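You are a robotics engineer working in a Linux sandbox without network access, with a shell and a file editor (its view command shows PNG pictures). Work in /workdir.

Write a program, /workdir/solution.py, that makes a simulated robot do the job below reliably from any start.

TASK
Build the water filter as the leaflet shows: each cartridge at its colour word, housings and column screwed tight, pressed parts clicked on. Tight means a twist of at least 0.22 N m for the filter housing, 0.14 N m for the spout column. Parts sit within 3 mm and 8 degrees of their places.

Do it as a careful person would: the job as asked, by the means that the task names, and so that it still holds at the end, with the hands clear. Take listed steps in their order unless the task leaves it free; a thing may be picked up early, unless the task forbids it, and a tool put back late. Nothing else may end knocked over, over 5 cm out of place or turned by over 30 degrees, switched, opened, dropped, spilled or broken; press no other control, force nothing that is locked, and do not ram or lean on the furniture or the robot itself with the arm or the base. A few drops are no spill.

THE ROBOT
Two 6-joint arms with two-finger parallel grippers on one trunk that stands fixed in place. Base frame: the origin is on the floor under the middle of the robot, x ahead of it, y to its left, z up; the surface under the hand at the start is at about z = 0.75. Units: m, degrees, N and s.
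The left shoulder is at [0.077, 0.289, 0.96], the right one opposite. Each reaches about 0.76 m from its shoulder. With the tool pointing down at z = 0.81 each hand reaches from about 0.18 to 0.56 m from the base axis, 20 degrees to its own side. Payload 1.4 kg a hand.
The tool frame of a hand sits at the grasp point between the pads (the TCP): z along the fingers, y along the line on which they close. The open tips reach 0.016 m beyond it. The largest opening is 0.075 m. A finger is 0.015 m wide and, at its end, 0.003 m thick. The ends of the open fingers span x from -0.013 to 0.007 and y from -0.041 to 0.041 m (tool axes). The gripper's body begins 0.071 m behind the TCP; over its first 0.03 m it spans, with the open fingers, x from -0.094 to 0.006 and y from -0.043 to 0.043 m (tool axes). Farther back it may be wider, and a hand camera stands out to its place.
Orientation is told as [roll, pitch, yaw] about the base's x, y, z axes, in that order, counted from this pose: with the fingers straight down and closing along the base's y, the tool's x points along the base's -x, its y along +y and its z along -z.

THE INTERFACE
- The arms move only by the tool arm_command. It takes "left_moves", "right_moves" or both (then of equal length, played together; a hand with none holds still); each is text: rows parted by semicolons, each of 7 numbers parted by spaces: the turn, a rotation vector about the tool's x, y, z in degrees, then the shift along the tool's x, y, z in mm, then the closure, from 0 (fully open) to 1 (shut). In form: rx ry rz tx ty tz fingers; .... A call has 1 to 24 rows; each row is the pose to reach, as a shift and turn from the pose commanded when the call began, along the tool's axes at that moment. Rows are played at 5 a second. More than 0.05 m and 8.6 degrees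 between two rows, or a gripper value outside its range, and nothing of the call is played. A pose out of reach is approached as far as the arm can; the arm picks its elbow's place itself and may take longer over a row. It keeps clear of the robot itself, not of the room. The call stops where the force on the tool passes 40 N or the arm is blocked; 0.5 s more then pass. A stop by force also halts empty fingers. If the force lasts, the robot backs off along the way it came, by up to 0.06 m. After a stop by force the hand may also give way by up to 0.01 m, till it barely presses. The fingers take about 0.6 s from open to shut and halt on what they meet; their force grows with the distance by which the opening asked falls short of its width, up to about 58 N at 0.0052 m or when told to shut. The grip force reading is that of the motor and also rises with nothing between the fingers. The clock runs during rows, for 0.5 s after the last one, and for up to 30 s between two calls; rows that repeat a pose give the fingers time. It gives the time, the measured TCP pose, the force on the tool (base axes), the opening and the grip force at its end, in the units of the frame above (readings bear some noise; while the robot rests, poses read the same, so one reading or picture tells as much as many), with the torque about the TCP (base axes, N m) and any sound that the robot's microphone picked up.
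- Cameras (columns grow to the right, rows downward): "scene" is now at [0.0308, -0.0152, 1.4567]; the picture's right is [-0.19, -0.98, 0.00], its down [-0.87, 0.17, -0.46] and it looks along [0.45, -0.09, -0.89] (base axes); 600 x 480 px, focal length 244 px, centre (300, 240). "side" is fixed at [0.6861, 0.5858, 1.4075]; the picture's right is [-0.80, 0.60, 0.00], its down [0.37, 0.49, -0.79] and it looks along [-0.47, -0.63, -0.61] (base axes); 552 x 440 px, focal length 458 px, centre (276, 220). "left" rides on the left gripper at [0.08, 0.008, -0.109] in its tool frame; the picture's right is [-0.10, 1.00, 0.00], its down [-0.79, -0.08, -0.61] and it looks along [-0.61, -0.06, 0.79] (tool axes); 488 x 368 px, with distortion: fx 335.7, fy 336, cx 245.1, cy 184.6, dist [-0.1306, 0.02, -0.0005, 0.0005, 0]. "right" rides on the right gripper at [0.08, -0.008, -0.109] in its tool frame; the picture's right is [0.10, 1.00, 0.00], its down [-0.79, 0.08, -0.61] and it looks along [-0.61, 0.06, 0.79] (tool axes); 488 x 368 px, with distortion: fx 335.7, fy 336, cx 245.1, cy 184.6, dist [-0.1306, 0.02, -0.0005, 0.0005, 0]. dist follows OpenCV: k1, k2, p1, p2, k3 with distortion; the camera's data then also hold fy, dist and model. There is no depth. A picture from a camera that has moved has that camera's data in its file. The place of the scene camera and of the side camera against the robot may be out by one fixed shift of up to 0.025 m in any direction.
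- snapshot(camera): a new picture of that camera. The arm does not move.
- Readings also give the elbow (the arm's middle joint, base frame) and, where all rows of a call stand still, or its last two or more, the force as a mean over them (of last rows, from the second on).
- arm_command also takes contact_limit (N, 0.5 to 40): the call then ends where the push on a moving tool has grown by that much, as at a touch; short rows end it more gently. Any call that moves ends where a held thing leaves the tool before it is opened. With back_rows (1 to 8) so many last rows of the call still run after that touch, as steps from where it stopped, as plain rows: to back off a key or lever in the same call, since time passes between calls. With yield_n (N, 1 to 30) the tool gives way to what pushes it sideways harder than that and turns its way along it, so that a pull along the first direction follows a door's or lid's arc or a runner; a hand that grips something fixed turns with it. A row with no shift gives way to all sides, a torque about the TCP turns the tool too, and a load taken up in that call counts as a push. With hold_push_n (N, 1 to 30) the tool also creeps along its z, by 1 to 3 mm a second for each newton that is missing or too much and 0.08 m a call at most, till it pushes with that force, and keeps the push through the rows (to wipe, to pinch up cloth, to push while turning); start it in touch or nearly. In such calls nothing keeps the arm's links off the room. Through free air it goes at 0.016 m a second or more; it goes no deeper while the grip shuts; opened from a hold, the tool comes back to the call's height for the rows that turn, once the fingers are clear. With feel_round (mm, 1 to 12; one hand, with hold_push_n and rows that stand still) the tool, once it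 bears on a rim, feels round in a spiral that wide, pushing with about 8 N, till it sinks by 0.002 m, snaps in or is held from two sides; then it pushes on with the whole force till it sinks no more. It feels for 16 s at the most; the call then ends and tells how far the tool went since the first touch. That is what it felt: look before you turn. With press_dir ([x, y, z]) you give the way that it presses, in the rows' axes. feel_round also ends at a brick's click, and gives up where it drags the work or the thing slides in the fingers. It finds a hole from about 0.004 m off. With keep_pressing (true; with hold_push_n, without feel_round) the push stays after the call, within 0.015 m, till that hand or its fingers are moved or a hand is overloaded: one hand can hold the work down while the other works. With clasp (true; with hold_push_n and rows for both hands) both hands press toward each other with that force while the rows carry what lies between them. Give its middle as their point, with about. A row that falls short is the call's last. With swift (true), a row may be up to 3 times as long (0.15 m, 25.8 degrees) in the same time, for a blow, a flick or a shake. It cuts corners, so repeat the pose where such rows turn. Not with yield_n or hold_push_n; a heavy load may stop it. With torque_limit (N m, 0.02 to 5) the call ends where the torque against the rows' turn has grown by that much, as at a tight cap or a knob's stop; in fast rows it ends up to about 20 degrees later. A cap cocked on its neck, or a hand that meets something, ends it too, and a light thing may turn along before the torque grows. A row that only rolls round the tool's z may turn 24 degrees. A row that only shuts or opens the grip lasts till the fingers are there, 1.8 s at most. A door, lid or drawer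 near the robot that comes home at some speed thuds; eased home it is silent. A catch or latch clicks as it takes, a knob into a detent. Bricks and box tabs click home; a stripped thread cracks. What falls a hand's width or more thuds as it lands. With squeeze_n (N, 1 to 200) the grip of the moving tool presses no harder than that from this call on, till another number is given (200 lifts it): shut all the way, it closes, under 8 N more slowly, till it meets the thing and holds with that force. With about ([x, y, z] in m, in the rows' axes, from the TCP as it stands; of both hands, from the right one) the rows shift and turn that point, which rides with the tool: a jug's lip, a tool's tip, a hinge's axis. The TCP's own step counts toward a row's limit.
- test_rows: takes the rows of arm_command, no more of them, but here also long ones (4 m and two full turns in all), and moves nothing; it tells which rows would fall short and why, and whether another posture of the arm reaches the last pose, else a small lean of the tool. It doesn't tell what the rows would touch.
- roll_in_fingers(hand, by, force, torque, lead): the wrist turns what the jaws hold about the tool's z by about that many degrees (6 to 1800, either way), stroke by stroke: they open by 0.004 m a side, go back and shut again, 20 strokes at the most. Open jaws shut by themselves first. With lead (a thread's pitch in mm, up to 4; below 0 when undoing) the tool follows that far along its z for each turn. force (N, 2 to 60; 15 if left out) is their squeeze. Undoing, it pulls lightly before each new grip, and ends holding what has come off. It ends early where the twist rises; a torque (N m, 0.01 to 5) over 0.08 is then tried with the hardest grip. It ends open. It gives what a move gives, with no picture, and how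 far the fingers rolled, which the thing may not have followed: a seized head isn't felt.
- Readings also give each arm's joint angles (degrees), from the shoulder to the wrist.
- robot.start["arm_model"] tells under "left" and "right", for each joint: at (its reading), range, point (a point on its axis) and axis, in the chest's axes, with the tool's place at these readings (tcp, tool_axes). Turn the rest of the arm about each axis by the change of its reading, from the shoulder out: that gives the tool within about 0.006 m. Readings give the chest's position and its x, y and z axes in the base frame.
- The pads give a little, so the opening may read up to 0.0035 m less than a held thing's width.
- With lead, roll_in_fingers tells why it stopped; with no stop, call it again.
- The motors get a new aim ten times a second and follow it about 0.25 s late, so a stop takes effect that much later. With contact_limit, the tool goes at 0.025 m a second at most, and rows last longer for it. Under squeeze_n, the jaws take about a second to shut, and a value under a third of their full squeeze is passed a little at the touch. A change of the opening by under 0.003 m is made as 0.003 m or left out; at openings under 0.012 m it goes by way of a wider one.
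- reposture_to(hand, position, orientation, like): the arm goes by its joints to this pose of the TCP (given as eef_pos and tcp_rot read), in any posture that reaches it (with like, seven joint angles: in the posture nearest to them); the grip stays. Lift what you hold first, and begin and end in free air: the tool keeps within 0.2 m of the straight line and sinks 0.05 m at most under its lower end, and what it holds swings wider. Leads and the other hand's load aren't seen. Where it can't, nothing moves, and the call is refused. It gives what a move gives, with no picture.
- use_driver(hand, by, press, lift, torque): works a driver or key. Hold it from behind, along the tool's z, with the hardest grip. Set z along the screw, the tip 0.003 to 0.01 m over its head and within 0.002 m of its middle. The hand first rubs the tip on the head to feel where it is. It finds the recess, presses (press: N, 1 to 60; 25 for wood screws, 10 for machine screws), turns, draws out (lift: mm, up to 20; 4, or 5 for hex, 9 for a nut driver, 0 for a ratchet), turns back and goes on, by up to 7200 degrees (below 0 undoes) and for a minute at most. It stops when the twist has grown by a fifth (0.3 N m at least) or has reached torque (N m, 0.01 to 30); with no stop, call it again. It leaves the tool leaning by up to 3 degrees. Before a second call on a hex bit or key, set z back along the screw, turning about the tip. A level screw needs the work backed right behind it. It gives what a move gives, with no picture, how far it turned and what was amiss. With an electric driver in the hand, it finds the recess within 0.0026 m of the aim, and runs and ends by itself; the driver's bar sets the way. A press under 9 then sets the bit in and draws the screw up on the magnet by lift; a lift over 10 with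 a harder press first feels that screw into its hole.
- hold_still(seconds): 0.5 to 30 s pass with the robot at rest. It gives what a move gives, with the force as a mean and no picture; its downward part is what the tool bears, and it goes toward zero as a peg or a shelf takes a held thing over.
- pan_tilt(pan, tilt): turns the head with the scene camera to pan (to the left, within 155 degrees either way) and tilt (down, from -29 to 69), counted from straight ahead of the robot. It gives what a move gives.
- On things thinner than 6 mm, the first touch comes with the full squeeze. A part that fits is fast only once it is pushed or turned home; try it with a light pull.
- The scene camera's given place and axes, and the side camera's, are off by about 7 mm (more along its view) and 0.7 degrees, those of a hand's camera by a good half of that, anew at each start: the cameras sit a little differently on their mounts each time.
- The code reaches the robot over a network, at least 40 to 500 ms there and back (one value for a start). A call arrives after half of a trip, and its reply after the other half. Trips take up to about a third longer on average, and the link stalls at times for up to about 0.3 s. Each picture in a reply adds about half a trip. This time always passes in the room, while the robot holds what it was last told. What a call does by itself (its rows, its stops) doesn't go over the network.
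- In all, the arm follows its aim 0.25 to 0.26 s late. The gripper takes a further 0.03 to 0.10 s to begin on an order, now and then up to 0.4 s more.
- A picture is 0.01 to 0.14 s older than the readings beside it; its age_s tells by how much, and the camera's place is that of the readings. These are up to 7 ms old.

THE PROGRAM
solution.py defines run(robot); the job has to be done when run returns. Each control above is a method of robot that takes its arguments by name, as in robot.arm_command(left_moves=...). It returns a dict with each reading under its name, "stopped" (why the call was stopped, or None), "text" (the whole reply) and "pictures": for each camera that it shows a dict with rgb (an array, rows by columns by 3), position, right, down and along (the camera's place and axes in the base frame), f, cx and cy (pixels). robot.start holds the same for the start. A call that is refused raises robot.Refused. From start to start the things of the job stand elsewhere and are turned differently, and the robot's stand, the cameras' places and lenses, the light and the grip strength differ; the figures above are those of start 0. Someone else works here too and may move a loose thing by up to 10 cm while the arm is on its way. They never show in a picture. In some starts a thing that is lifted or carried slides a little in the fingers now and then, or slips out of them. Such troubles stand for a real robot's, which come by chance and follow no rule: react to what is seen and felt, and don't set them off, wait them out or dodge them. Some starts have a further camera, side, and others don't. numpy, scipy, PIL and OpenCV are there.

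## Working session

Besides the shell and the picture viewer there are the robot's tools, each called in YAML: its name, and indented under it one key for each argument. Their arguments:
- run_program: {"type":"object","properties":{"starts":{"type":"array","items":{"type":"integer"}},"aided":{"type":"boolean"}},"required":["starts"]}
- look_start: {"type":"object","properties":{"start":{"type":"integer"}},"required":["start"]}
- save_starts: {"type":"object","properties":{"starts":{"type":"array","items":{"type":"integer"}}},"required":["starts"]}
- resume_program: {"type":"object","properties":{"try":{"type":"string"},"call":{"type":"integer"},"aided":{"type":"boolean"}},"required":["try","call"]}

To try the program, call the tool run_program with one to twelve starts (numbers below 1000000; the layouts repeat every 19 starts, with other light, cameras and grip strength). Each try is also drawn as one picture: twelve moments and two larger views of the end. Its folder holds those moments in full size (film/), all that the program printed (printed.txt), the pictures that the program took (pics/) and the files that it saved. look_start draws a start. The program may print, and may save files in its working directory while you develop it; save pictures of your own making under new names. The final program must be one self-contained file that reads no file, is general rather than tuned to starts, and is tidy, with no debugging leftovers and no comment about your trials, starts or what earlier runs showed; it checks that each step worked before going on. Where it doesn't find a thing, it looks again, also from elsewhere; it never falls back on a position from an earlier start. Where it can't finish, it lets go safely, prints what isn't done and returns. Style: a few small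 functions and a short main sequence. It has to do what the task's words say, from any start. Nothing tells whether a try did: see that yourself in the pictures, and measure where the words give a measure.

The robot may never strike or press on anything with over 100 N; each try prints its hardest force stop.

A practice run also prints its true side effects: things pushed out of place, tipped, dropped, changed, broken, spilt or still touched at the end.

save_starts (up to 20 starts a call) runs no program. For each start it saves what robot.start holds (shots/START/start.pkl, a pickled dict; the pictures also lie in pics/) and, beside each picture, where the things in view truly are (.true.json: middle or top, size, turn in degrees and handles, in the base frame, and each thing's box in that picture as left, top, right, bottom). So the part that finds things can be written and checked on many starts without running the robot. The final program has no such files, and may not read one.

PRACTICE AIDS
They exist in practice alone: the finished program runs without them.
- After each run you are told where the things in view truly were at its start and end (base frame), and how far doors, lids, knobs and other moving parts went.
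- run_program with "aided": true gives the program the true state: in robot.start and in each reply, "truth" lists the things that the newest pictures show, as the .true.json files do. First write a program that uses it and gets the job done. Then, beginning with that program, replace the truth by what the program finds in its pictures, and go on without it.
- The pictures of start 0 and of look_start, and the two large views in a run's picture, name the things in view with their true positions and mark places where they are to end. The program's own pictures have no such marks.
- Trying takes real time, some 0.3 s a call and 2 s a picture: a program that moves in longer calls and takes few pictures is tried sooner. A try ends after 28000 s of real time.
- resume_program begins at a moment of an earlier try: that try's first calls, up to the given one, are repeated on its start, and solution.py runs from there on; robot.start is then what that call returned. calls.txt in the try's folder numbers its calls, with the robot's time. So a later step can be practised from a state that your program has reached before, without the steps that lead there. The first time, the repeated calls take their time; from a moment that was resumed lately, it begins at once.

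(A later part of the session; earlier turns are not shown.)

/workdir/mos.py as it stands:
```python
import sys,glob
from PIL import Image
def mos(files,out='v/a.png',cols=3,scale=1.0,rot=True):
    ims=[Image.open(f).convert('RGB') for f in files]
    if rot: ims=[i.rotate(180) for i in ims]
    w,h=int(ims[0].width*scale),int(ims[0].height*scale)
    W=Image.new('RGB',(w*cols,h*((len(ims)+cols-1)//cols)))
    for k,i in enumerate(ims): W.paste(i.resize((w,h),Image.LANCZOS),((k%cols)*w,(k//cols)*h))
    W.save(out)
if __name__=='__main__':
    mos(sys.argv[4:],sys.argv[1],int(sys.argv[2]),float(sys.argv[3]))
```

View /workdir/v/a.png

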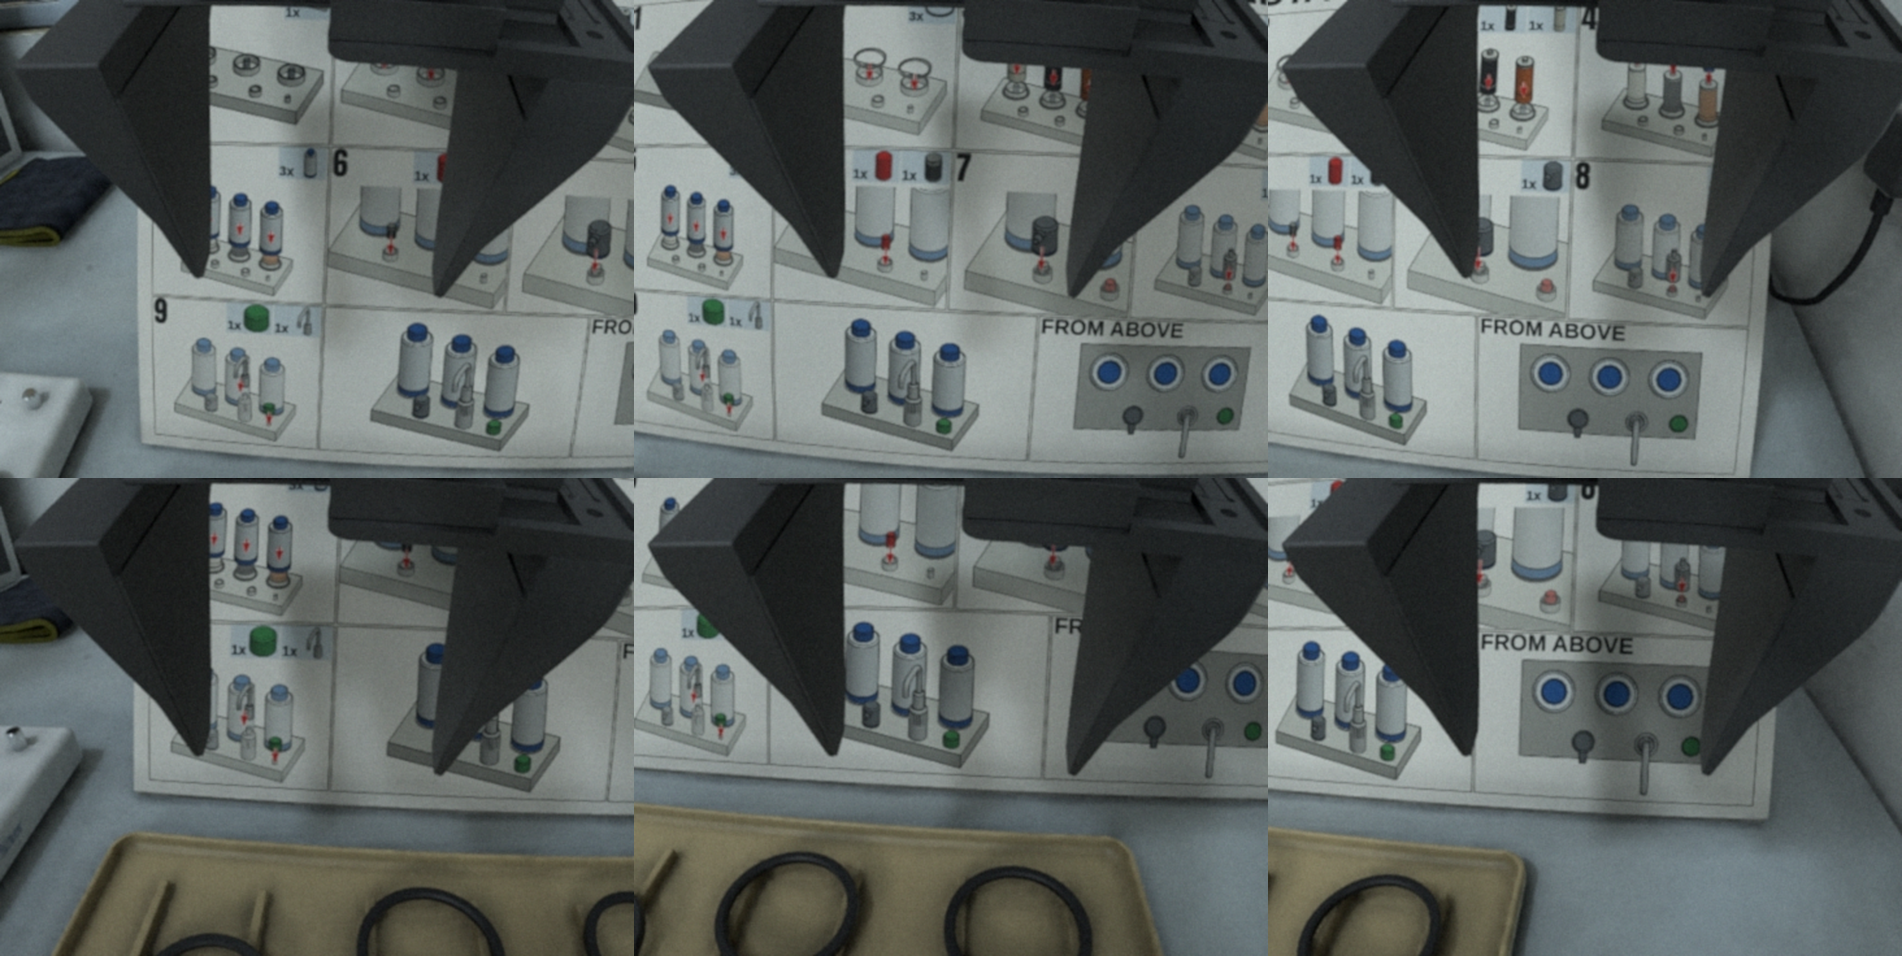

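View /workdir/v/b.png

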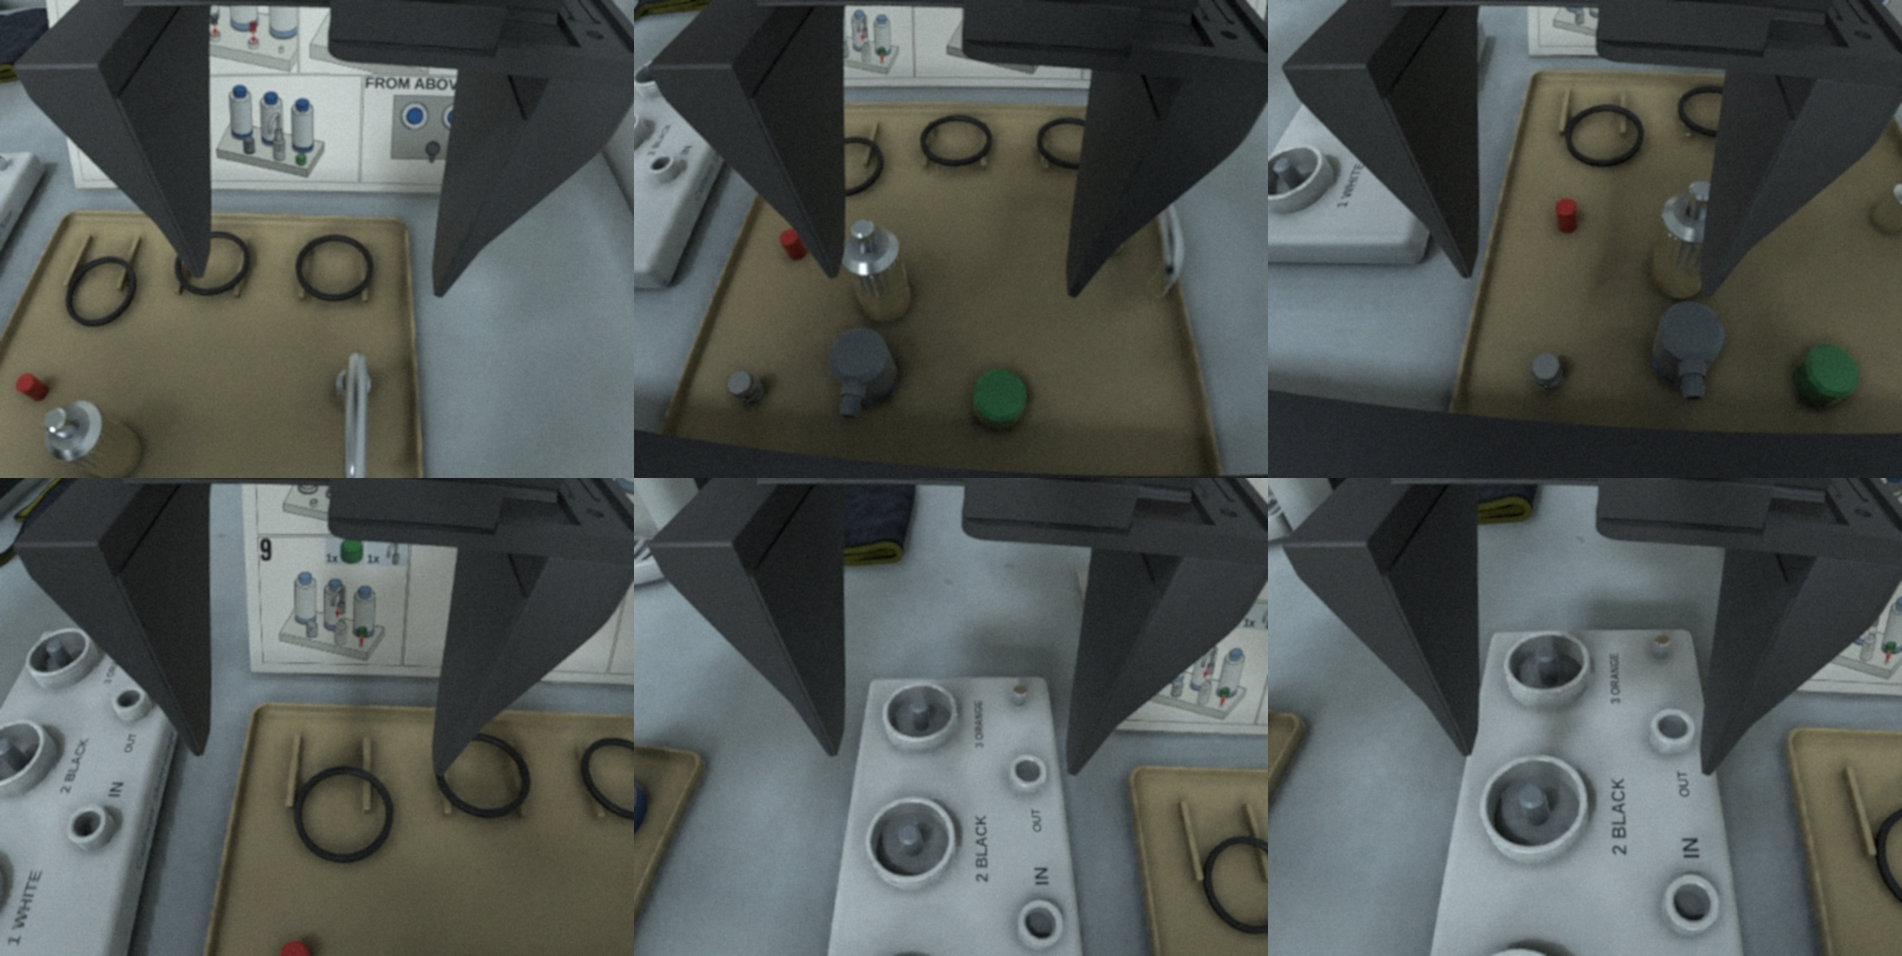

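```bash
cd /workdir; cat > dev.py <<'E'
import numpy as np, pickle, time
from scipy.spatial.transform import Rotation as Ro
R0=np.diag([-1.,1,-1])
def rpy2R(r): return Ro.from_euler('xyz',r,degrees=True).as_matrix()@R0
np.set_printoptions(precision=4,suppress=True,linewidth=200)
LOG=[]
def save(name='log.pkl'): pickle.dump(LOG,open(name,'wb'))
class H:
    def __init__(s,robot,h):
        s.r=robot;s.h=h;s.p=np.array(robot.start[h+'_eef_pos']);s.R=rpy2R(robot.start[h+'_tcp_rot']);s.g=0;s.last=robot.start
    def go(s,p,rpy=None,g=None,step=0.03,quiet=False,hold=0,**kw):
        p=np.array(p,float);R=s.R if rpy is None else (rpy2R(rpy) if np.ndim(rpy)==1 else rpy);g=s.g if g is None else g
        rv=Ro.from_matrix(s.R.T@R).as_rotvec(degrees=True);d=s.R.T@(p-s.p)
        n=int(max(1,np.ceil(np.linalg.norm(d)/step),np.ceil(np.linalg.norm(rv)/7)))
        if n+hold>24:
            s.go(s.p+(p-s.p)/2,s.R@Ro.from_rotvec(rv/2,degrees=True).as_matrix(),g,step,True,**kw); return s.go(p,R,g,step,quiet,hold,**kw)
        rows='; '.join(' '.join(f'{x:.3f}' for x in [*(rv*min(k,n)/n),*(d*1000*min(k,n)/n),g]) for k in range(1,n+1+hold))
        r=s.r.arm_command(**{s.h+'_moves':rows},**kw)
        s.p,s.R,s.g,s.last=p,R,g,r
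        LOG.append(('go',s.h,p,R,r))
        if not quiet: print('go',s.h,p,'->',r[s.h+'_eef_pos'],r[s.h+'_tcp_rot'],r['stopped'],r[s.h+'_ft_force'],r[s.h+'_joint angles'],r[s.h+'_width'],extra(r))
        return r
    def snap(s,tag=''):
        r=s.r.snapshot(camera=s.h); LOG.append(('snap',s.h,tag,s.last,r)); return r
def extra(r):
    return {k:v for k,v in r.items() if not(k.startswith(('left_','right_','chest','head')) or k in('text','time_s','truth','pictures','stopped') or 'allow a turn' in k)}
E
cat > solution.py <<'E'
from dev import *
def run(robot):
    R=H(robot,'right');L=H(robot,'left')
    L.go([0.25,0.4,1.0],[0,0,0])
    p=np.array([0.36,-0.12,0.88])
    R.go(p,[0,0,0]); r=R.snap('a'); print(r.keys())
    for ax in range(3):
        e=np.eye(3)[ax]*0.0015
        for k in list(range(1,9))+list(range(7,-9,-1))+list(range(-7,1)):
            R.go(p+e*k)
            if k%4==0: R.snap('stair')
    for i in range(3):
        r=robot.hold_still(seconds=1); print(r['right_eef_pos'],r['right_tcp_rot'])
    for p,o in (([0.40,-0.09,0.90],[0,0,0]),([0.36,-0.02,0.86],[0,0,0]),([0.36,-0.09,0.85],[0,0,0]),([0.36,-0.16,0.85],[0,0,0]),([0.33,-0.09,0.83],[0,0,0]),([0.30,-0.09,0.86],[0,20,0]),([0.36,-0.09,0.9],[0,15,0]),([0.35,-0.09,0.88],[0,0,40]),([0.35,-0.05,0.86],[0,0,80]),([0.35,-0.12,0.86],[0,0,80]),([0.35,-0.12,0.86],[0,-30,50]),([0.37,-0.12,0.84],[0,-45,50]),([0.37,-0.1,0.88],[0,0,-40]),([0.33,-0.1,0.84],[0,-25,0]),([0.3,-0.1,0.83],[0,-20,20])):
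        R.go(p,o); R.snap('base')
    R.go([0.3,-0.3,0.95],[0,0,0])
    for p,o in (([0.36,-0.05,0.98],[0,0,0]),([0.36,-0.05,0.9],[0,0,-30]),([0.38,-0.09,0.88],[0,-20,-40]),([0.38,-0.09,0.92],[0,-30,-50]),([0.38,-0.09,0.95],[0,-30,-50])):
        L.go(p,o); L.snap('base')
    save()
E
```

```text
(no output)
```

run_program:
  starts: [0]

```text
start 0: the program crashed; ended at 0 s after 0 calls; force stops 0; side effects: none; picture: runs/003_start0/film.png
truly, at the start (base frame, m): filter base middle [0.35, -0.09, 0.776], turned -90.0 degrees; housing seal middle [0.384, -0.273, 0.76], turned 130.0 degrees; sediment cartridge middle [0.3, 0.205, 0.808], turned -90.0 degrees; cartridge cap middle [0.205, 0.295, 0.761], turned -90.0 degrees; housing seal middle [0.411, -0.383, 0.763], turned -91.0 degrees; carbon cartridge middle [0.3, 0.115, 0.808], turned -90.0 degrees; cartridge cap middle [0.205, 0.205, 0.761], turned -90.0 degrees; housing seal middle [0.384, -0.475, 0.762], turned -113.0 degrees; mineral cartridge middle [0.3, 0.295, 0.808], turned -90.0 degrees; cartridge cap middle [0.205, 0.115, 0.761], turned -90.0 degrees; flow limiter middle [0.308, -0.281, 0.764], turned -91.0 degrees; filter housing middle [0.425, 0.299, 0.82], turned -16.0 degrees; filter housing middle [0.519, 0.199, 0.816], turned 158.0 degrees; filter housing middle [0.4, 0.115, 0.82], turned -90.0 degrees; inlet elbow middle [0.22, -0.345, 0.772], turned -91.0 degrees; spout column middle [0.304, -0.325, 0.79], turned -124.0 degrees
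truly, at the end (base frame, m): filter base middle [0.35, -0.09, 0.776], turned -90.0 degrees; housing seal middle [0.384, -0.273, 0.76], turned 130.0 degrees; sediment cartridge middle [0.3, 0.205, 0.808], turned -90.0 degrees; cartridge cap middle [0.205, 0.295, 0.761], turned -90.0 degrees; housing seal middle [0.411, -0.383, 0.763], turned -91.0 degrees; carbon cartridge middle [0.3, 0.115, 0.808], turned -90.0 degrees; cartridge cap middle [0.205, 0.205, 0.761], turned -90.0 degrees; housing seal middle [0.384, -0.475, 0.762], turned -113.0 degrees; mineral cartridge middle [0.3, 0.295, 0.808], turned -90.0 degrees; cartridge cap middle [0.205, 0.115, 0.761], turned -90.0 degrees; flow limiter middle [0.308, -0.281, 0.764], turned -91.0 degrees; filter housing middle [0.425, 0.299, 0.82], turned -16.0 degrees; filter housing middle [0.519, 0.199, 0.816], turned 158.0 degrees; filter housing middle [0.4, 0.115, 0.82], turned -90.0 degrees; inlet elbow middle [0.22, -0.345, 0.772], turned -91.0 degrees; spout column middle [0.304, -0.325, 0.79], turned -124.0 degrees
Traceback (most recent call last):
  File "solution.py", line 1, in <module>
    from dev import *
ModuleNotFoundError: No module named 'dev'
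```

```bash
cd /workdir; tail -n +2 solution.py > exp.py; cat dev.py exp.py > solution.py
```

```text
(no output)
```

run_program:
  starts: [0]
  aided: true

```text
start 0: the program ran to its end; ended at 117 s after 167 calls; force stops 0; side effects: none; picture: runs/004_start0/film.png
truly, at the start (base frame, m): filter base middle [0.35, -0.09, 0.776], turned -90.0 degrees; housing seal middle [0.384, -0.273, 0.76], turned 130.0 degrees; sediment cartridge middle [0.3, 0.205, 0.808], turned -90.0 degrees; cartridge cap middle [0.205, 0.295, 0.761], turned -90.0 degrees; housing seal middle [0.411, -0.383, 0.763], turned -91.0 degrees; carbon cartridge middle [0.3, 0.115, 0.808], turned -90.0 degrees; cartridge cap middle [0.205, 0.205, 0.761], turned -90.0 degrees; housing seal middle [0.384, -0.475, 0.762], turned -113.0 degrees; mineral cartridge middle [0.3, 0.295, 0.808], turned -90.0 degrees; cartridge cap middle [0.205, 0.115, 0.761], turned -90.0 degrees; flow limiter middle [0.308, -0.281, 0.764], turned -91.0 degrees; filter housing middle [0.425, 0.299, 0.82], turned -16.0 degrees; filter housing middle [0.519, 0.199, 0.816], turned 158.0 degrees; filter housing middle [0.4, 0.115, 0.82], turned -90.0 degrees; inlet elbow middle [0.22, -0.345, 0.772], turned -91.0 degrees; spout column middle [0.304, -0.325, 0.79], turned -124.0 degrees
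truly, at the end (base frame, m): filter base middle [0.35, -0.09, 0.776], turned -90.0 degrees; housing seal middle [0.384, -0.273, 0.76], turned 130.0 degrees; sediment cartridge middle [0.3, 0.205, 0.808], turned -90.0 degrees; cartridge cap middle [0.205, 0.295, 0.761], turned -90.0 degrees; housing seal middle [0.411, -0.383, 0.763], turned -91.0 degrees; carbon cartridge middle [0.3, 0.115, 0.808], turned -90.0 degrees; cartridge cap middle [0.205, 0.205, 0.761], turned -90.0 degrees; housing seal middle [0.384, -0.475, 0.762], turned -113.0 degrees; mineral cartridge middle [0.3, 0.295, 0.808], turned -90.0 degrees; cartridge cap middle [0.205, 0.115, 0.761], turned -90.0 degrees; flow limiter middle [0.308, -0.281, 0.764], turned -91.0 degrees; filter housing middle [0.425, 0.299, 0.82], turned -16.0 degrees; filter housing middle [0.519, 0.199, 0.816], turned 158.0 degrees; filter housing middle [0.4, 0.115, 0.82], turned -90.0 degrees; inlet elbow middle [0.22, -0.345, 0.772], turned -91.0 degrees; spout column middle [0.304, -0.325, 0.79], turned -124.0 degrees
0.0] None [-0.1, -0.3, 0.3] [32.1, 37.9, 0.0, 87.6, 71.1, 80.1, 30.6] 0.0751 {}
go right [ 0.36 -0.09  0.9 ] -> [0.3573, -0.0883, 0.9018] [0.4, 14.7, -0.3] None [-4.2, -2.6, -0.9] [28.8, 43.5, 0.0, 66.6, 82.6, 82.5, 28.3] 0.0751 {}
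go right [ 0.35 -0.09  0.88] -> [0.3505, -0.0901, 0.8764] [0.5, 0.7, 39.4] None [2.8, 2.3, 0.5] [36.1, 32.6, 0.0, 86.5, 61.7, 89.6, -3.3] 0.0751 {}
go right [ 0.35 -0.05  0.86] -> [0.3468, -0.0536, 0.8626] [0.4, 0.2, 79.4] None [-1.2, -1.9, -0.4] [44.4, 35.5, 0.0, 84.8, 60.0, 89.7, -35.0] 0.0751 {}
go right [ 0.35 -0.12  0.86] -> [0.349, -0.1184, 0.8562] [0.6, 0.4, 79.8] None [1.6, 1.2, -0.4] [37.0, 27.8, 0.0, 98.7, 54.3, 89.8, -42.7] 0.0751 {}
go right [ 0.35 -0.12  0.86] -> [0.3494, -0.1194, 0.8574] [-0.2, -29.3, 50.4] None [2.4, 1.8, -0.9] [29.5, 6.9, 0.0, 128.7, 16.8, 80.1, -18.4] 0.0751 {}
go right [ 0.37 -0.12  0.84] -> [0.372, -0.1183, 0.8439] [-0.2, -44.9, 50.0] None [-0.2, -0.7, 1.0] [24.4, 6.4, 0.0, 141.2, -9.6, 72.4, -18.8] 0.0751 {}
go right [ 0.37 -0.1   0.88] -> [0.3689, -0.1, 0.8806] [0.3, -0.5, -39.4] None [-1.2, 0.1, -0.3] [26.8, 27.1, 0.0, 93.5, 58.9, 90.3, 66.2] 0.0751 {}
go right [ 0.33 -0.1   0.84] -> [0.3297, -0.0992, 0.8372] [0.2, -24.3, -0.7] None [0.9, 0.9, 0.1] [39.7, 13.1, 0.0, 124.5, 23.3, 105.3, 37.8] 0.0751 {}
go right [ 0.3  -0.1   0.83] -> [0.3005, -0.102, 0.8271] [-0.4, -19.6, 19.5] None [1.8, 1.6, -1.1] [40.6, 11.4, 0.0, 128.8, 21.5, 97.4, 20.1] 0.0751 {}
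go right [ 0.3  -0.3   0.95] -> [0.3018, -0.2985, 0.9473] [-0.2, -0.3, -0.3] None [-2.3, 0.0, -1.2] [0.4, 3.3, 0.0, 108.6, 67.8, 90.2, 0.7] 0.0751 {}
go left [ 0.36 -0.05  0.98] -> [0.3536, 0.0156, 0.9849] [-3.7, -3.2, -0.1] None [-3.3, 2.9, -3.5] [39.8, 35.8, 0.0, 55.9, 83.5, 89.2, 39.6] 0.0751 {'left hand out of reach, approached as far as the arm can': 'row 14 (row 14: joint 4 at its end (1 is at the shoulder); short by 0.019 m and 0.0 degrees)'}
go left [ 0.36 -0.05  0.9 ] -> [0.3417, 0.0246, 0.9079] [-0.5, -0.6, -29.4] None [0.7, -1.4, 0.9] [42.7, 37.9, 0.0, 70.4, 71.0, 89.7, 13.3] 0.0751 {}
go left [ 0.38 -0.09  0.88] -> [0.3606, -0.0128, 0.8762] [-0.5, -18.8, -39.3] None [-0.2, -0.9, 0.1] [46.1, 30.8, 0.0, 88.7, 41.7, 91.7, 6.4] 0.0751 {}
go left [ 0.38 -0.09  0.92] -> [0.3612, -0.0137, 0.9164] [0.3, -29.2, -49.6] None [0.4, -1.1, 0.4] [45.9, 20.2, 0.0, 97.2, 33.4, 88.5, -3.2] 0.0751 {}
go left [ 0.38 -0.09  0.95] -> [0.3595, -0.0131, 0.9398] [0.3, -29.0, -49.7] None [-1.1, -1.0, -0.7] [46.1, 19.0, 0.0, 93.5, 38.5, 88.5, -3.2] 0.0751 {}
```

```bash
cd /workdir; ls runs/004_start0; python3 -c "import matplotlib" ; python3 - <<'E'
import pickle,numpy as np
np.set_printoptions(precision=1,suppress=True,linewidth=200)
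L=pickle.load(open('runs/004_start0/log.pkl','rb'))
G=[l for l in L if l[0]=='go' and l[1]=='right']
p0=G[0][2]
for l in G[:97]:
    r=l[4]; print((l[2]-p0)*1000,(np.array(r['right_eef_pos'])-p0)*1000,r['right_tcp_rot'],[r['right_joint angles'][i] for i in (0,1,3,4,5,6)],r['right_ft_force'])
E
```

```text
calls.txt
film
film.png
log.pkl
pics
printed.txt
solution.py
[0. 0. 0.] [-2.2 -2.   1.3] [0.3, 0.1, -0.1] [27.4, 27.9, 92.4, 59.7, 89.7, 27.5] [-2.5, -0.9, -0.2]
[1.5 0.  0. ] [-2.  -1.8  0.7] [0.2, 0.3, -0.1] [27.4, 28.1, 92.2, 59.8, 89.7, 27.5] [-0.8, -0.2, -1.0]
[3. 0. 0.] [-0.2 -1.2  0.1] [0.2, 0.2, -0.2] [27.3, 28.5, 91.8, 59.8, 89.7, 27.5] [-3.2, -2.7, -0.6]
[4.5 0.  0. ] [3.2 0.1 0.9] [0.4, -0.1, -0.2] [27.3, 28.9, 91.0, 59.9, 89.7, 27.5] [-1.9, -0.9, -0.4]
[6. 0. 0.] [ 3.6 -0.2  0.6] [0.4, -0.1, -0.3] [27.2, 28.9, 91.0, 59.8, 89.7, 27.5] [-2.0, -0.9, -0.9]
[7.5 0.  0. ] [5.3 0.8 0.2] [0.4, -0.2, -0.3] [27.2, 29.3, 90.5, 59.9, 89.7, 27.5] [-1.5, -1.1, -0.9]
[9. 0. 0.] [ 6.5  1.3 -0.2] [0.4, -0.2, -0.3] [27.2, 29.6, 90.0, 60.0, 89.7, 27.5] [-3.6, -1.6, -0.7]
[10.5  0.   0. ] [9.5 2.4 0.5] [0.5, -0.3, -0.3] [27.1, 30.1, 89.1, 60.3, 89.7, 27.4] [-1.7, -0.2, -0.1]
[12.  0.  0.] [10.5  2.2  1.2] [0.5, -0.3, -0.3] [27.1, 30.3, 88.7, 60.5, 89.7, 27.3] [-2.1, -0.6, -0.1]
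[10.5  0.   0. ] [10.7  2.   1.2] [0.5, -0.3, -0.3] [27.0, 30.2, 88.8, 60.5, 89.7, 27.3] [-0.1, -0.5, 0.2]
[9. 0. 0.] [10.6  2.   1.3] [0.5, -0.3, -0.3] [27.0, 30.2, 88.8, 60.4, 89.7, 27.3] [-0.7, -0.4, 0.4]
[7.5 0.  0. ] [8.8 1.8 0.2] [0.4, -0.1, -0.2] [27.1, 30.2, 89.2, 60.4, 89.7, 27.3] [1.4, 0.4, 0.4]
[6. 0. 0.] [ 7.5  1.3 -0.6] [0.3, 0.1, -0.2] [27.1, 30.1, 89.4, 60.4, 89.7, 27.3] [1.5, 1.0, 0.3]
[4.5 0.  0. ] [ 5.2  0.3 -2.1] [0.1, 0.5, -0.1] [27.2, 30.1, 89.9, 60.4, 89.7, 27.3] [1.9, 0.1, 0.3]
[3. 0. 0.] [ 3.9  0.  -3. ] [0.0, 0.7, -0.1] [27.2, 30.1, 90.1, 60.4, 89.7, 27.3] [1.2, 1.6, 0.2]
[1.5 0.  0. ] [ 2.8 -0.5 -3.2] [-0.1, 0.8, -0.1] [27.2, 30.0, 90.5, 60.4, 89.7, 27.3] [1.2, 0.2, -0.2]
[0. 0. 0.] [ 1.  -1.1 -3.3] [-0.2, 0.9, 0.0] [27.3, 29.7, 90.9, 60.3, 89.7, 27.3] [2.9, 1.0, 0.6]
[-1.5  0.   0. ] [-1.5 -0.9 -4. ] [-0.2, 1.1, 0.0] [27.5, 29.4, 91.5, 60.1, 89.7, 27.5] [2.0, 0.0, 0.3]
[-3.  0.  0.] [-3.  -1.3 -3.5] [-0.2, 1.1, 0.0] [27.5, 29.1, 91.9, 60.1, 89.7, 27.6] [2.2, 1.0, 0.7]
[-4.5  0.   0. ] [-4.6 -1.3 -3. ] [-0.2, 1.1, -0.1] [27.7, 28.8, 92.3, 60.0, 89.7, 27.7] [2.0, 1.4, 0.8]
[-6.  0.  0.] [-6.  -0.2 -3.2] [-0.2, 1.1, 0.0] [27.9, 28.6, 92.5, 59.8, 89.7, 27.9] [2.2, 0.5, 0.3]
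[-7.5  0.   0. ] [-7.8 -0.4 -3.3] [-0.2, 1.0, -0.1] [28.0, 28.2, 93.2, 59.6, 89.7, 28.0] [3.6, 1.3, 0.5]
[-9.  0.  0.] [-7.9 -0.5 -3.5] [-0.2, 1.0, -0.1] [28.0, 28.2, 93.2, 59.6, 89.7, 28.0] [1.4, 0.8, -0.2]
[-10.5   0.    0. ] [-10.1  -0.2  -2.7] [-0.2, 1.0, 0.0] [28.2, 27.8, 93.7, 59.5, 89.7, 28.2] [2.9, 0.8, -0.1]
[-12.   0.   0.] [-11.9  -0.1  -3. ] [-0.2, 1.0, 0.0] [28.3, 27.5, 94.2, 59.3, 89.7, 28.3] [2.8, 0.7, 0.1]
[-10.5   0.    0. ] [-11.6  -0.6  -3.1] [-0.2, 1.0, -0.1] [28.2, 27.5, 94.2, 59.3, 89.7, 28.3] [2.1, 0.6, -0.5]
[-9.  0.  0.] [-11.8  -0.4  -3.1] [-0.2, 1.1, -0.1] [28.2, 27.6, 94.1, 59.3, 89.7, 28.3] [-0.8, -0.5, -2.0]
[-7.5  0.   0. ] [-11.4  -0.7  -3.3] [-0.2, 1.1, -0.1] [28.2, 27.6, 94.1, 59.3, 89.7, 28.3] [-0.3, -0.9, -0.3]
[-6.  0.  0.] [-11.   -0.9  -3.2] [-0.2, 1.0, -0.2] [28.1, 27.6, 94.1, 59.3, 89.7, 28.3] [-0.9, -0.3, -0.7]
[-4.5  0.   0. ] [-8.9 -0.9 -2.3] [-0.1, 0.8, -0.3] [28.0, 27.6, 93.7, 59.3, 89.7, 28.3] [-0.9, -0.1, 0.4]
[-3.  0.  0.] [-8.1 -0.2 -1.6] [0.0, 0.6, -0.3] [28.0, 27.6, 93.5, 59.4, 89.7, 28.3] [-1.1, -0.3, -0.3]
[-1.5  0.   0. ] [-4.9  1.5  0.7] [0.3, 0.1, -0.3] [28.0, 27.7, 92.9, 59.4, 89.7, 28.2] [-1.9, -1.7, -0.4]
[0. 0. 0.] [-3.3  1.3  1.6] [0.4, -0.1, -0.3] [27.9, 27.7, 92.6, 59.4, 89.7, 28.2] [-1.9, -0.4, -0.5]
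[0.  1.5 0. ] [-1.9  2.1  2.1] [0.5, -0.3, -0.3] [27.9, 27.8, 92.2, 59.4, 89.7, 28.2] [-2.3, -0.6, -0.3]
[0. 3. 0.] [-2.2  2.6  1.7] [0.5, -0.2, -0.2] [28.0, 27.9, 92.2, 59.4, 89.7, 28.2] [-1.9, -1.1, -0.1]
[0.  4.5 0. ] [-1.1  4.1  2.1] [0.5, -0.3, -0.1] [28.1, 28.2, 91.7, 59.6, 89.7, 28.2] [-0.7, -1.0, -0.1]
[0. 6. 0.] [-0.8  4.5  1.7] [0.5, -0.2, -0.1] [28.2, 28.4, 91.5, 59.6, 89.7, 28.2] [-1.7, -0.8, -0.5]
[0.  7.5 0. ] [-0.2  6.7  2.3] [0.5, -0.3, -0.1] [28.4, 28.6, 91.1, 59.8, 89.7, 28.4] [-1.1, -2.0, -0.3]
[0. 9. 0.] [-0.9  8.1  2.2] [0.5, -0.3, 0.0] [28.6, 28.6, 91.1, 59.8, 89.7, 28.6] [-1.9, -0.9, 0.6]
[ 0.  10.5  0. ] [0.2 9.6 1.5] [0.5, -0.3, 0.0] [28.7, 29.0, 90.5, 59.9, 89.7, 28.7] [-2.9, -1.7, -0.3]
[ 0. 12.  0.] [-0.8 11.6  0.9] [0.4, -0.2, 0.0] [29.0, 29.2, 90.4, 60.0, 89.7, 29.0] [-1.6, -1.2, -0.1]
[ 0.  10.5  0. ] [-0.7 11.4  1. ] [0.5, -0.2, 0.0] [29.0, 29.2, 90.4, 60.0, 89.7, 29.0] [-1.0, -0.4, 0.1]
[0. 9. 0.] [-0.3 10.7  0.9] [0.4, -0.2, -0.1] [28.9, 29.2, 90.4, 60.0, 89.7, 29.0] [-2.1, -0.3, -0.3]
[0.  7.5 0. ] [ 0.1 10.1  1. ] [0.5, -0.2, -0.2] [28.8, 29.2, 90.5, 59.9, 89.7, 29.0] [0.7, -1.6, 0.1]
[0. 6. 0.] [0.3 9.7 0.9] [0.5, -0.2, -0.2] [28.7, 29.2, 90.5, 59.9, 89.7, 28.9] [1.0, 0.2, -0.2]
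[0.  4.5 0. ] [1.2 8.1 0.9] [0.4, -0.2, -0.3] [28.4, 29.2, 90.5, 59.9, 89.7, 28.7] [-0.4, 0.2, 1.4]
[0. 3. 0.] [ 0.7  6.5 -0.1] [0.3, 0.0, -0.3] [28.3, 29.2, 90.7, 59.9, 89.7, 28.5] [1.1, 0.5, 0.0]
[0.  1.5 0. ] [-0.4  4.7 -1. ] [0.2, 0.2, -0.3] [28.1, 29.2, 91.0, 59.9, 89.7, 28.4] [0.5, 0.6, 0.3]
[0. 0. 0.] [-1.   2.5 -2.2] [0.1, 0.5, -0.3] [27.8, 29.1, 91.4, 59.9, 89.7, 28.2] [2.8, 0.9, 0.7]
[ 0.  -1.5  0. ] [-1.3  0.6 -2.6] [0.0, 0.7, -0.3] [27.6, 29.1, 91.6, 59.9, 89.7, 28.0] [1.5, 1.4, -0.5]
[ 0. -3.  0.] [-0.9 -0.2 -3. ] [0.0, 0.7, -0.4] [27.5, 29.1, 91.6, 59.9, 89.7, 27.8] [1.0, 1.3, 0.3]
[ 0.  -4.5  0. ] [-2.  -2.6 -3.5] [-0.2, 0.9, -0.4] [27.3, 29.0, 92.1, 59.9, 89.7, 27.6] [1.7, 1.6, 0.0]
[ 0. -6.  0.] [-2.4 -3.9 -3.5] [-0.2, 0.9, -0.3] [27.1, 28.8, 92.2, 59.8, 89.7, 27.4] [0.1, 1.0, -0.4]
[ 0.  -7.5  0. ] [-1.7 -5.6 -3.3] [-0.2, 1.0, -0.3] [26.9, 28.8, 92.3, 59.9, 89.7, 27.2] [2.3, 2.0, 0.0]
[ 0. -9.  0.] [-2.7 -6.9 -3.7] [-0.2, 1.0, -0.3] [26.7, 28.7, 92.6, 59.7, 89.7, 27.0] [1.2, 0.9, 0.5]
[  0.  -10.5   0. ] [-2.1 -7.9 -3.8] [-0.2, 1.1, -0.3] [26.6, 28.7, 92.6, 59.8, 89.7, 26.8] [1.1, 1.5, 0.2]
[  0. -12.   0.] [-1.3 -9.5 -3.3] [-0.2, 1.0, -0.3] [26.3, 28.5, 92.7, 59.7, 89.7, 26.6] [2.8, 1.3, -0.1]
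[  0.  -10.5   0. ] [-1.4 -9.2 -3.4] [-0.2, 1.0, -0.3] [26.3, 28.5, 92.7, 59.7, 89.7, 26.6] [1.6, 0.9, -0.5]
[ 0. -9.  0.] [-1.7 -9.2 -3.4] [-0.2, 1.0, -0.2] [26.4, 28.5, 92.7, 59.7, 89.7, 26.6] [0.0, 1.1, -0.5]
[ 0.  -7.5  0. ] [-1.9 -8.4 -3.2] [-0.2, 1.0, -0.1] [26.5, 28.5, 92.7, 59.7, 89.7, 26.6] [0.4, -0.7, -0.4]
[ 0. -6.  0.] [-2.1 -7.9 -3.1] [-0.2, 1.0, -0.1] [26.6, 28.5, 92.7, 59.8, 89.7, 26.7] [-0.3, -0.2, -0.7]
[ 0.  -4.5  0. ] [-2.6 -6.9 -3.2] [-0.2, 1.0, 0.0] [26.8, 28.5, 92.7, 59.8, 89.7, 26.8] [-0.2, -0.4, -1.8]
[ 0. -3.  0.] [-2.7 -6.2 -3.3] [-0.2, 1.0, 0.0] [26.9, 28.5, 92.7, 59.8, 89.7, 26.9] [-0.7, 0.1, -0.3]
[ 0.  -1.5  0. ] [-3.3 -4.9 -3. ] [-0.2, 0.9, 0.0] [27.1, 28.5, 92.6, 59.8, 89.7, 27.1] [-1.4, -1.7, -1.2]
[0. 0. 0.] [-2.1 -2.7 -1.8] [0.0, 0.6, 0.0] [27.3, 28.5, 92.2, 59.8, 89.7, 27.3] [-0.3, -0.4, -0.5]
[0.  0.  1.5] [-0.8 -1.2 -0.4] [0.1, 0.4, 0.0] [27.4, 28.6, 91.8, 59.9, 89.7, 27.4] [-1.8, -0.8, -0.6]
[0. 0. 3.] [-1.2 -1.1 -0.1] [0.1, 0.4, 0.0] [27.4, 28.6, 91.8, 60.0, 89.7, 27.5] [-1.4, -1.3, -1.3]
[0.  0.  4.5] [-1.8 -1.3  0.9] [0.0, 0.5, 0.0] [27.5, 28.5, 91.6, 60.3, 89.7, 27.5] [-0.6, -0.8, -1.5]
[0. 0. 6.] [-0.9 -1.   2.7] [0.0, 0.5, 0.0] [27.4, 28.6, 91.1, 60.8, 89.7, 27.5] [-2.1, -0.6, -0.4]
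[0.  0.  7.5] [-1.5 -1.3  3.2] [0.0, 0.6, 0.0] [27.5, 28.5, 91.1, 60.9, 89.7, 27.5] [-0.5, -0.7, 0.0]
[0. 0. 9.] [-1.6 -1.2  3.9] [0.0, 0.7, 0.0] [27.5, 28.5, 91.0, 61.1, 89.7, 27.5] [-0.1, -0.8, -0.4]
[ 0.   0.  10.5] [-1.8 -1.2  4.3] [-0.1, 0.7, 0.0] [27.5, 28.5, 90.9, 61.3, 89.7, 27.5] [-1.1, -0.2, -1.6]
[ 0.  0. 12.] [-2.2 -1.3  5.6] [-0.1, 0.9, 0.0] [27.5, 28.5, 90.6, 61.7, 89.7, 27.5] [-1.1, -0.7, -1.4]
[ 0.   0.  10.5] [-1.8 -1.4  5.5] [-0.1, 0.8, 0.0] [27.4, 28.5, 90.6, 61.7, 89.7, 27.5] [0.4, -0.2, 0.1]
[0. 0. 9.] [-1.8 -1.2  5.6] [-0.1, 0.8, 0.0] [27.5, 28.5, 90.6, 61.7, 89.7, 27.5] [-1.1, 0.2, -0.3]
[0.  0.  7.5] [-1.7 -1.1  5.5] [-0.1, 0.8, 0.0] [27.5, 28.5, 90.6, 61.6, 89.7, 27.5] [-0.4, -0.1, 0.3]
[0. 0. 6.] [-1.5 -0.8  5.5] [-0.1, 0.7, 0.0] [27.5, 28.5, 90.6, 61.5, 89.7, 27.5] [-0.1, 0.0, 0.5]
[0.  0.  4.5] [-0.4 -0.4  5.4] [0.0, 0.5, 0.0] [27.5, 28.5, 90.6, 61.3, 89.7, 27.5] [0.3, 0.4, 0.0]
[0. 0. 3.] [ 0.3 -0.2  5. ] [0.1, 0.3, -0.1] [27.5, 28.5, 90.6, 61.1, 89.7, 27.5] [0.5, -0.3, 0.8]
[0.  0.  1.5] [0.8 0.  4.3] [0.2, 0.1, -0.1] [27.5, 28.5, 90.7, 60.7, 89.7, 27.5] [-0.2, -0.1, 0.6]
[0. 0. 0.] [ 0.1 -0.1  2.5] [0.2, 0.2, -0.1] [27.5, 28.5, 91.2, 60.4, 89.7, 27.5] [0.8, 0.7, -0.2]
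[ 0.   0.  -1.5] [1.  0.6 2.2] [0.3, -0.1, -0.1] [27.5, 28.5, 91.2, 60.0, 89.7, 27.5] [0.3, 0.1, 0.5]
[ 0.  0. -3.] [1.2 0.5 1.2] [0.4, -0.1, 0.0] [27.5, 28.5, 91.4, 59.8, 89.7, 27.5] [-0.2, 0.5, 1.6]
[ 0.   0.  -4.5] [1.6 0.8 1.1] [0.4, -0.2, 0.0] [27.5, 28.5, 91.4, 59.7, 89.7, 27.5] [0.2, 0.1, 0.2]
[ 0.  0. -6.] [ 1.6  0.9 -0.2] [0.4, -0.3, 0.0] [27.5, 28.5, 91.7, 59.2, 89.7, 27.6] [0.7, -0.2, 1.4]
[ 0.   0.  -7.5] [ 1.1 -0.3 -2.2] [0.4, -0.3, -0.1] [27.4, 28.5, 92.3, 58.8, 89.7, 27.5] [0.8, 1.4, 0.3]
[ 0.  0. -9.] [ 1.1  0.9 -2.8] [0.5, -0.4, 0.0] [27.5, 28.5, 92.3, 58.6, 89.7, 27.6] [1.1, 0.9, 1.3]
[  0.    0.  -10.5] [ 0.7  0.9 -4. ] [0.5, -0.4, 0.0] [27.6, 28.5, 92.6, 58.3, 89.7, 27.6] [-1.0, -0.9, 0.4]
[  0.   0. -12.] [ 0.7  0.7 -6.8] [0.5, -0.4, 0.0] [27.5, 28.7, 93.0, 57.8, 89.7, 27.6] [-0.3, 0.2, 1.5]
[  0.    0.  -10.5] [ 0.6  0.7 -6.6] [0.5, -0.4, 0.0] [27.5, 28.7, 92.9, 57.8, 89.7, 27.6] [0.2, -1.0, -0.2]
[ 0.  0. -9.] [ 0.8  0.2 -6.5] [0.5, -0.3, -0.1] [27.5, 28.7, 92.9, 57.9, 89.7, 27.6] [-0.2, -0.7, 0.1]
[ 0.   0.  -7.5] [ 0.5  0.6 -6.5] [0.5, -0.3, 0.0] [27.5, 28.7, 92.9, 57.9, 89.7, 27.6] [-0.7, -0.9, 0.6]
[ 0.  0. -6.] [ 0.1  0.2 -6.2] [0.4, -0.2, -0.1] [27.5, 28.7, 92.8, 58.1, 89.7, 27.6] [-1.3, -2.1, 0.0]
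[ 0.   0.  -4.5] [-1.  -0.5 -5.5] [0.2, 0.1, -0.1] [27.5, 28.7, 92.8, 58.5, 89.7, 27.6] [-1.4, -1.4, -0.6]
[ 0.  0. -3.] [-1.1 -0.6 -4.8] [0.2, 0.2, -0.1] [27.5, 28.7, 92.6, 58.8, 89.7, 27.6] [-1.4, -0.1, 0.1]
[ 0.   0.  -1.5] [-1.2 -0.6 -4.3] [0.2, 0.2, 0.0] [27.5, 28.7, 92.5, 58.9, 89.7, 27.6] [-0.8, -1.0, -0.1]
[0. 0. 0.] [-0.7 -0.5 -2.1] [0.1, 0.3, -0.1] [27.5, 28.7, 91.9, 59.5, 89.8, 27.6] [-1.0, -0.5, -0.4]Traceback (most recent call last):
  File "<string>", line 1, in <module>
    import matplotlib
ModuleNotFoundError: No module named 'matplotlib'
```

```bash
cd /workdir; F=($(ls runs/004_start0/pics/*right.png)); echo ${#F[@]}; python3 mos.py v/a.png 4 1 ${F[@]: -15:15} $(ls runs/004_start0/pics/*left.png | tail -1)
```

```text
41
```

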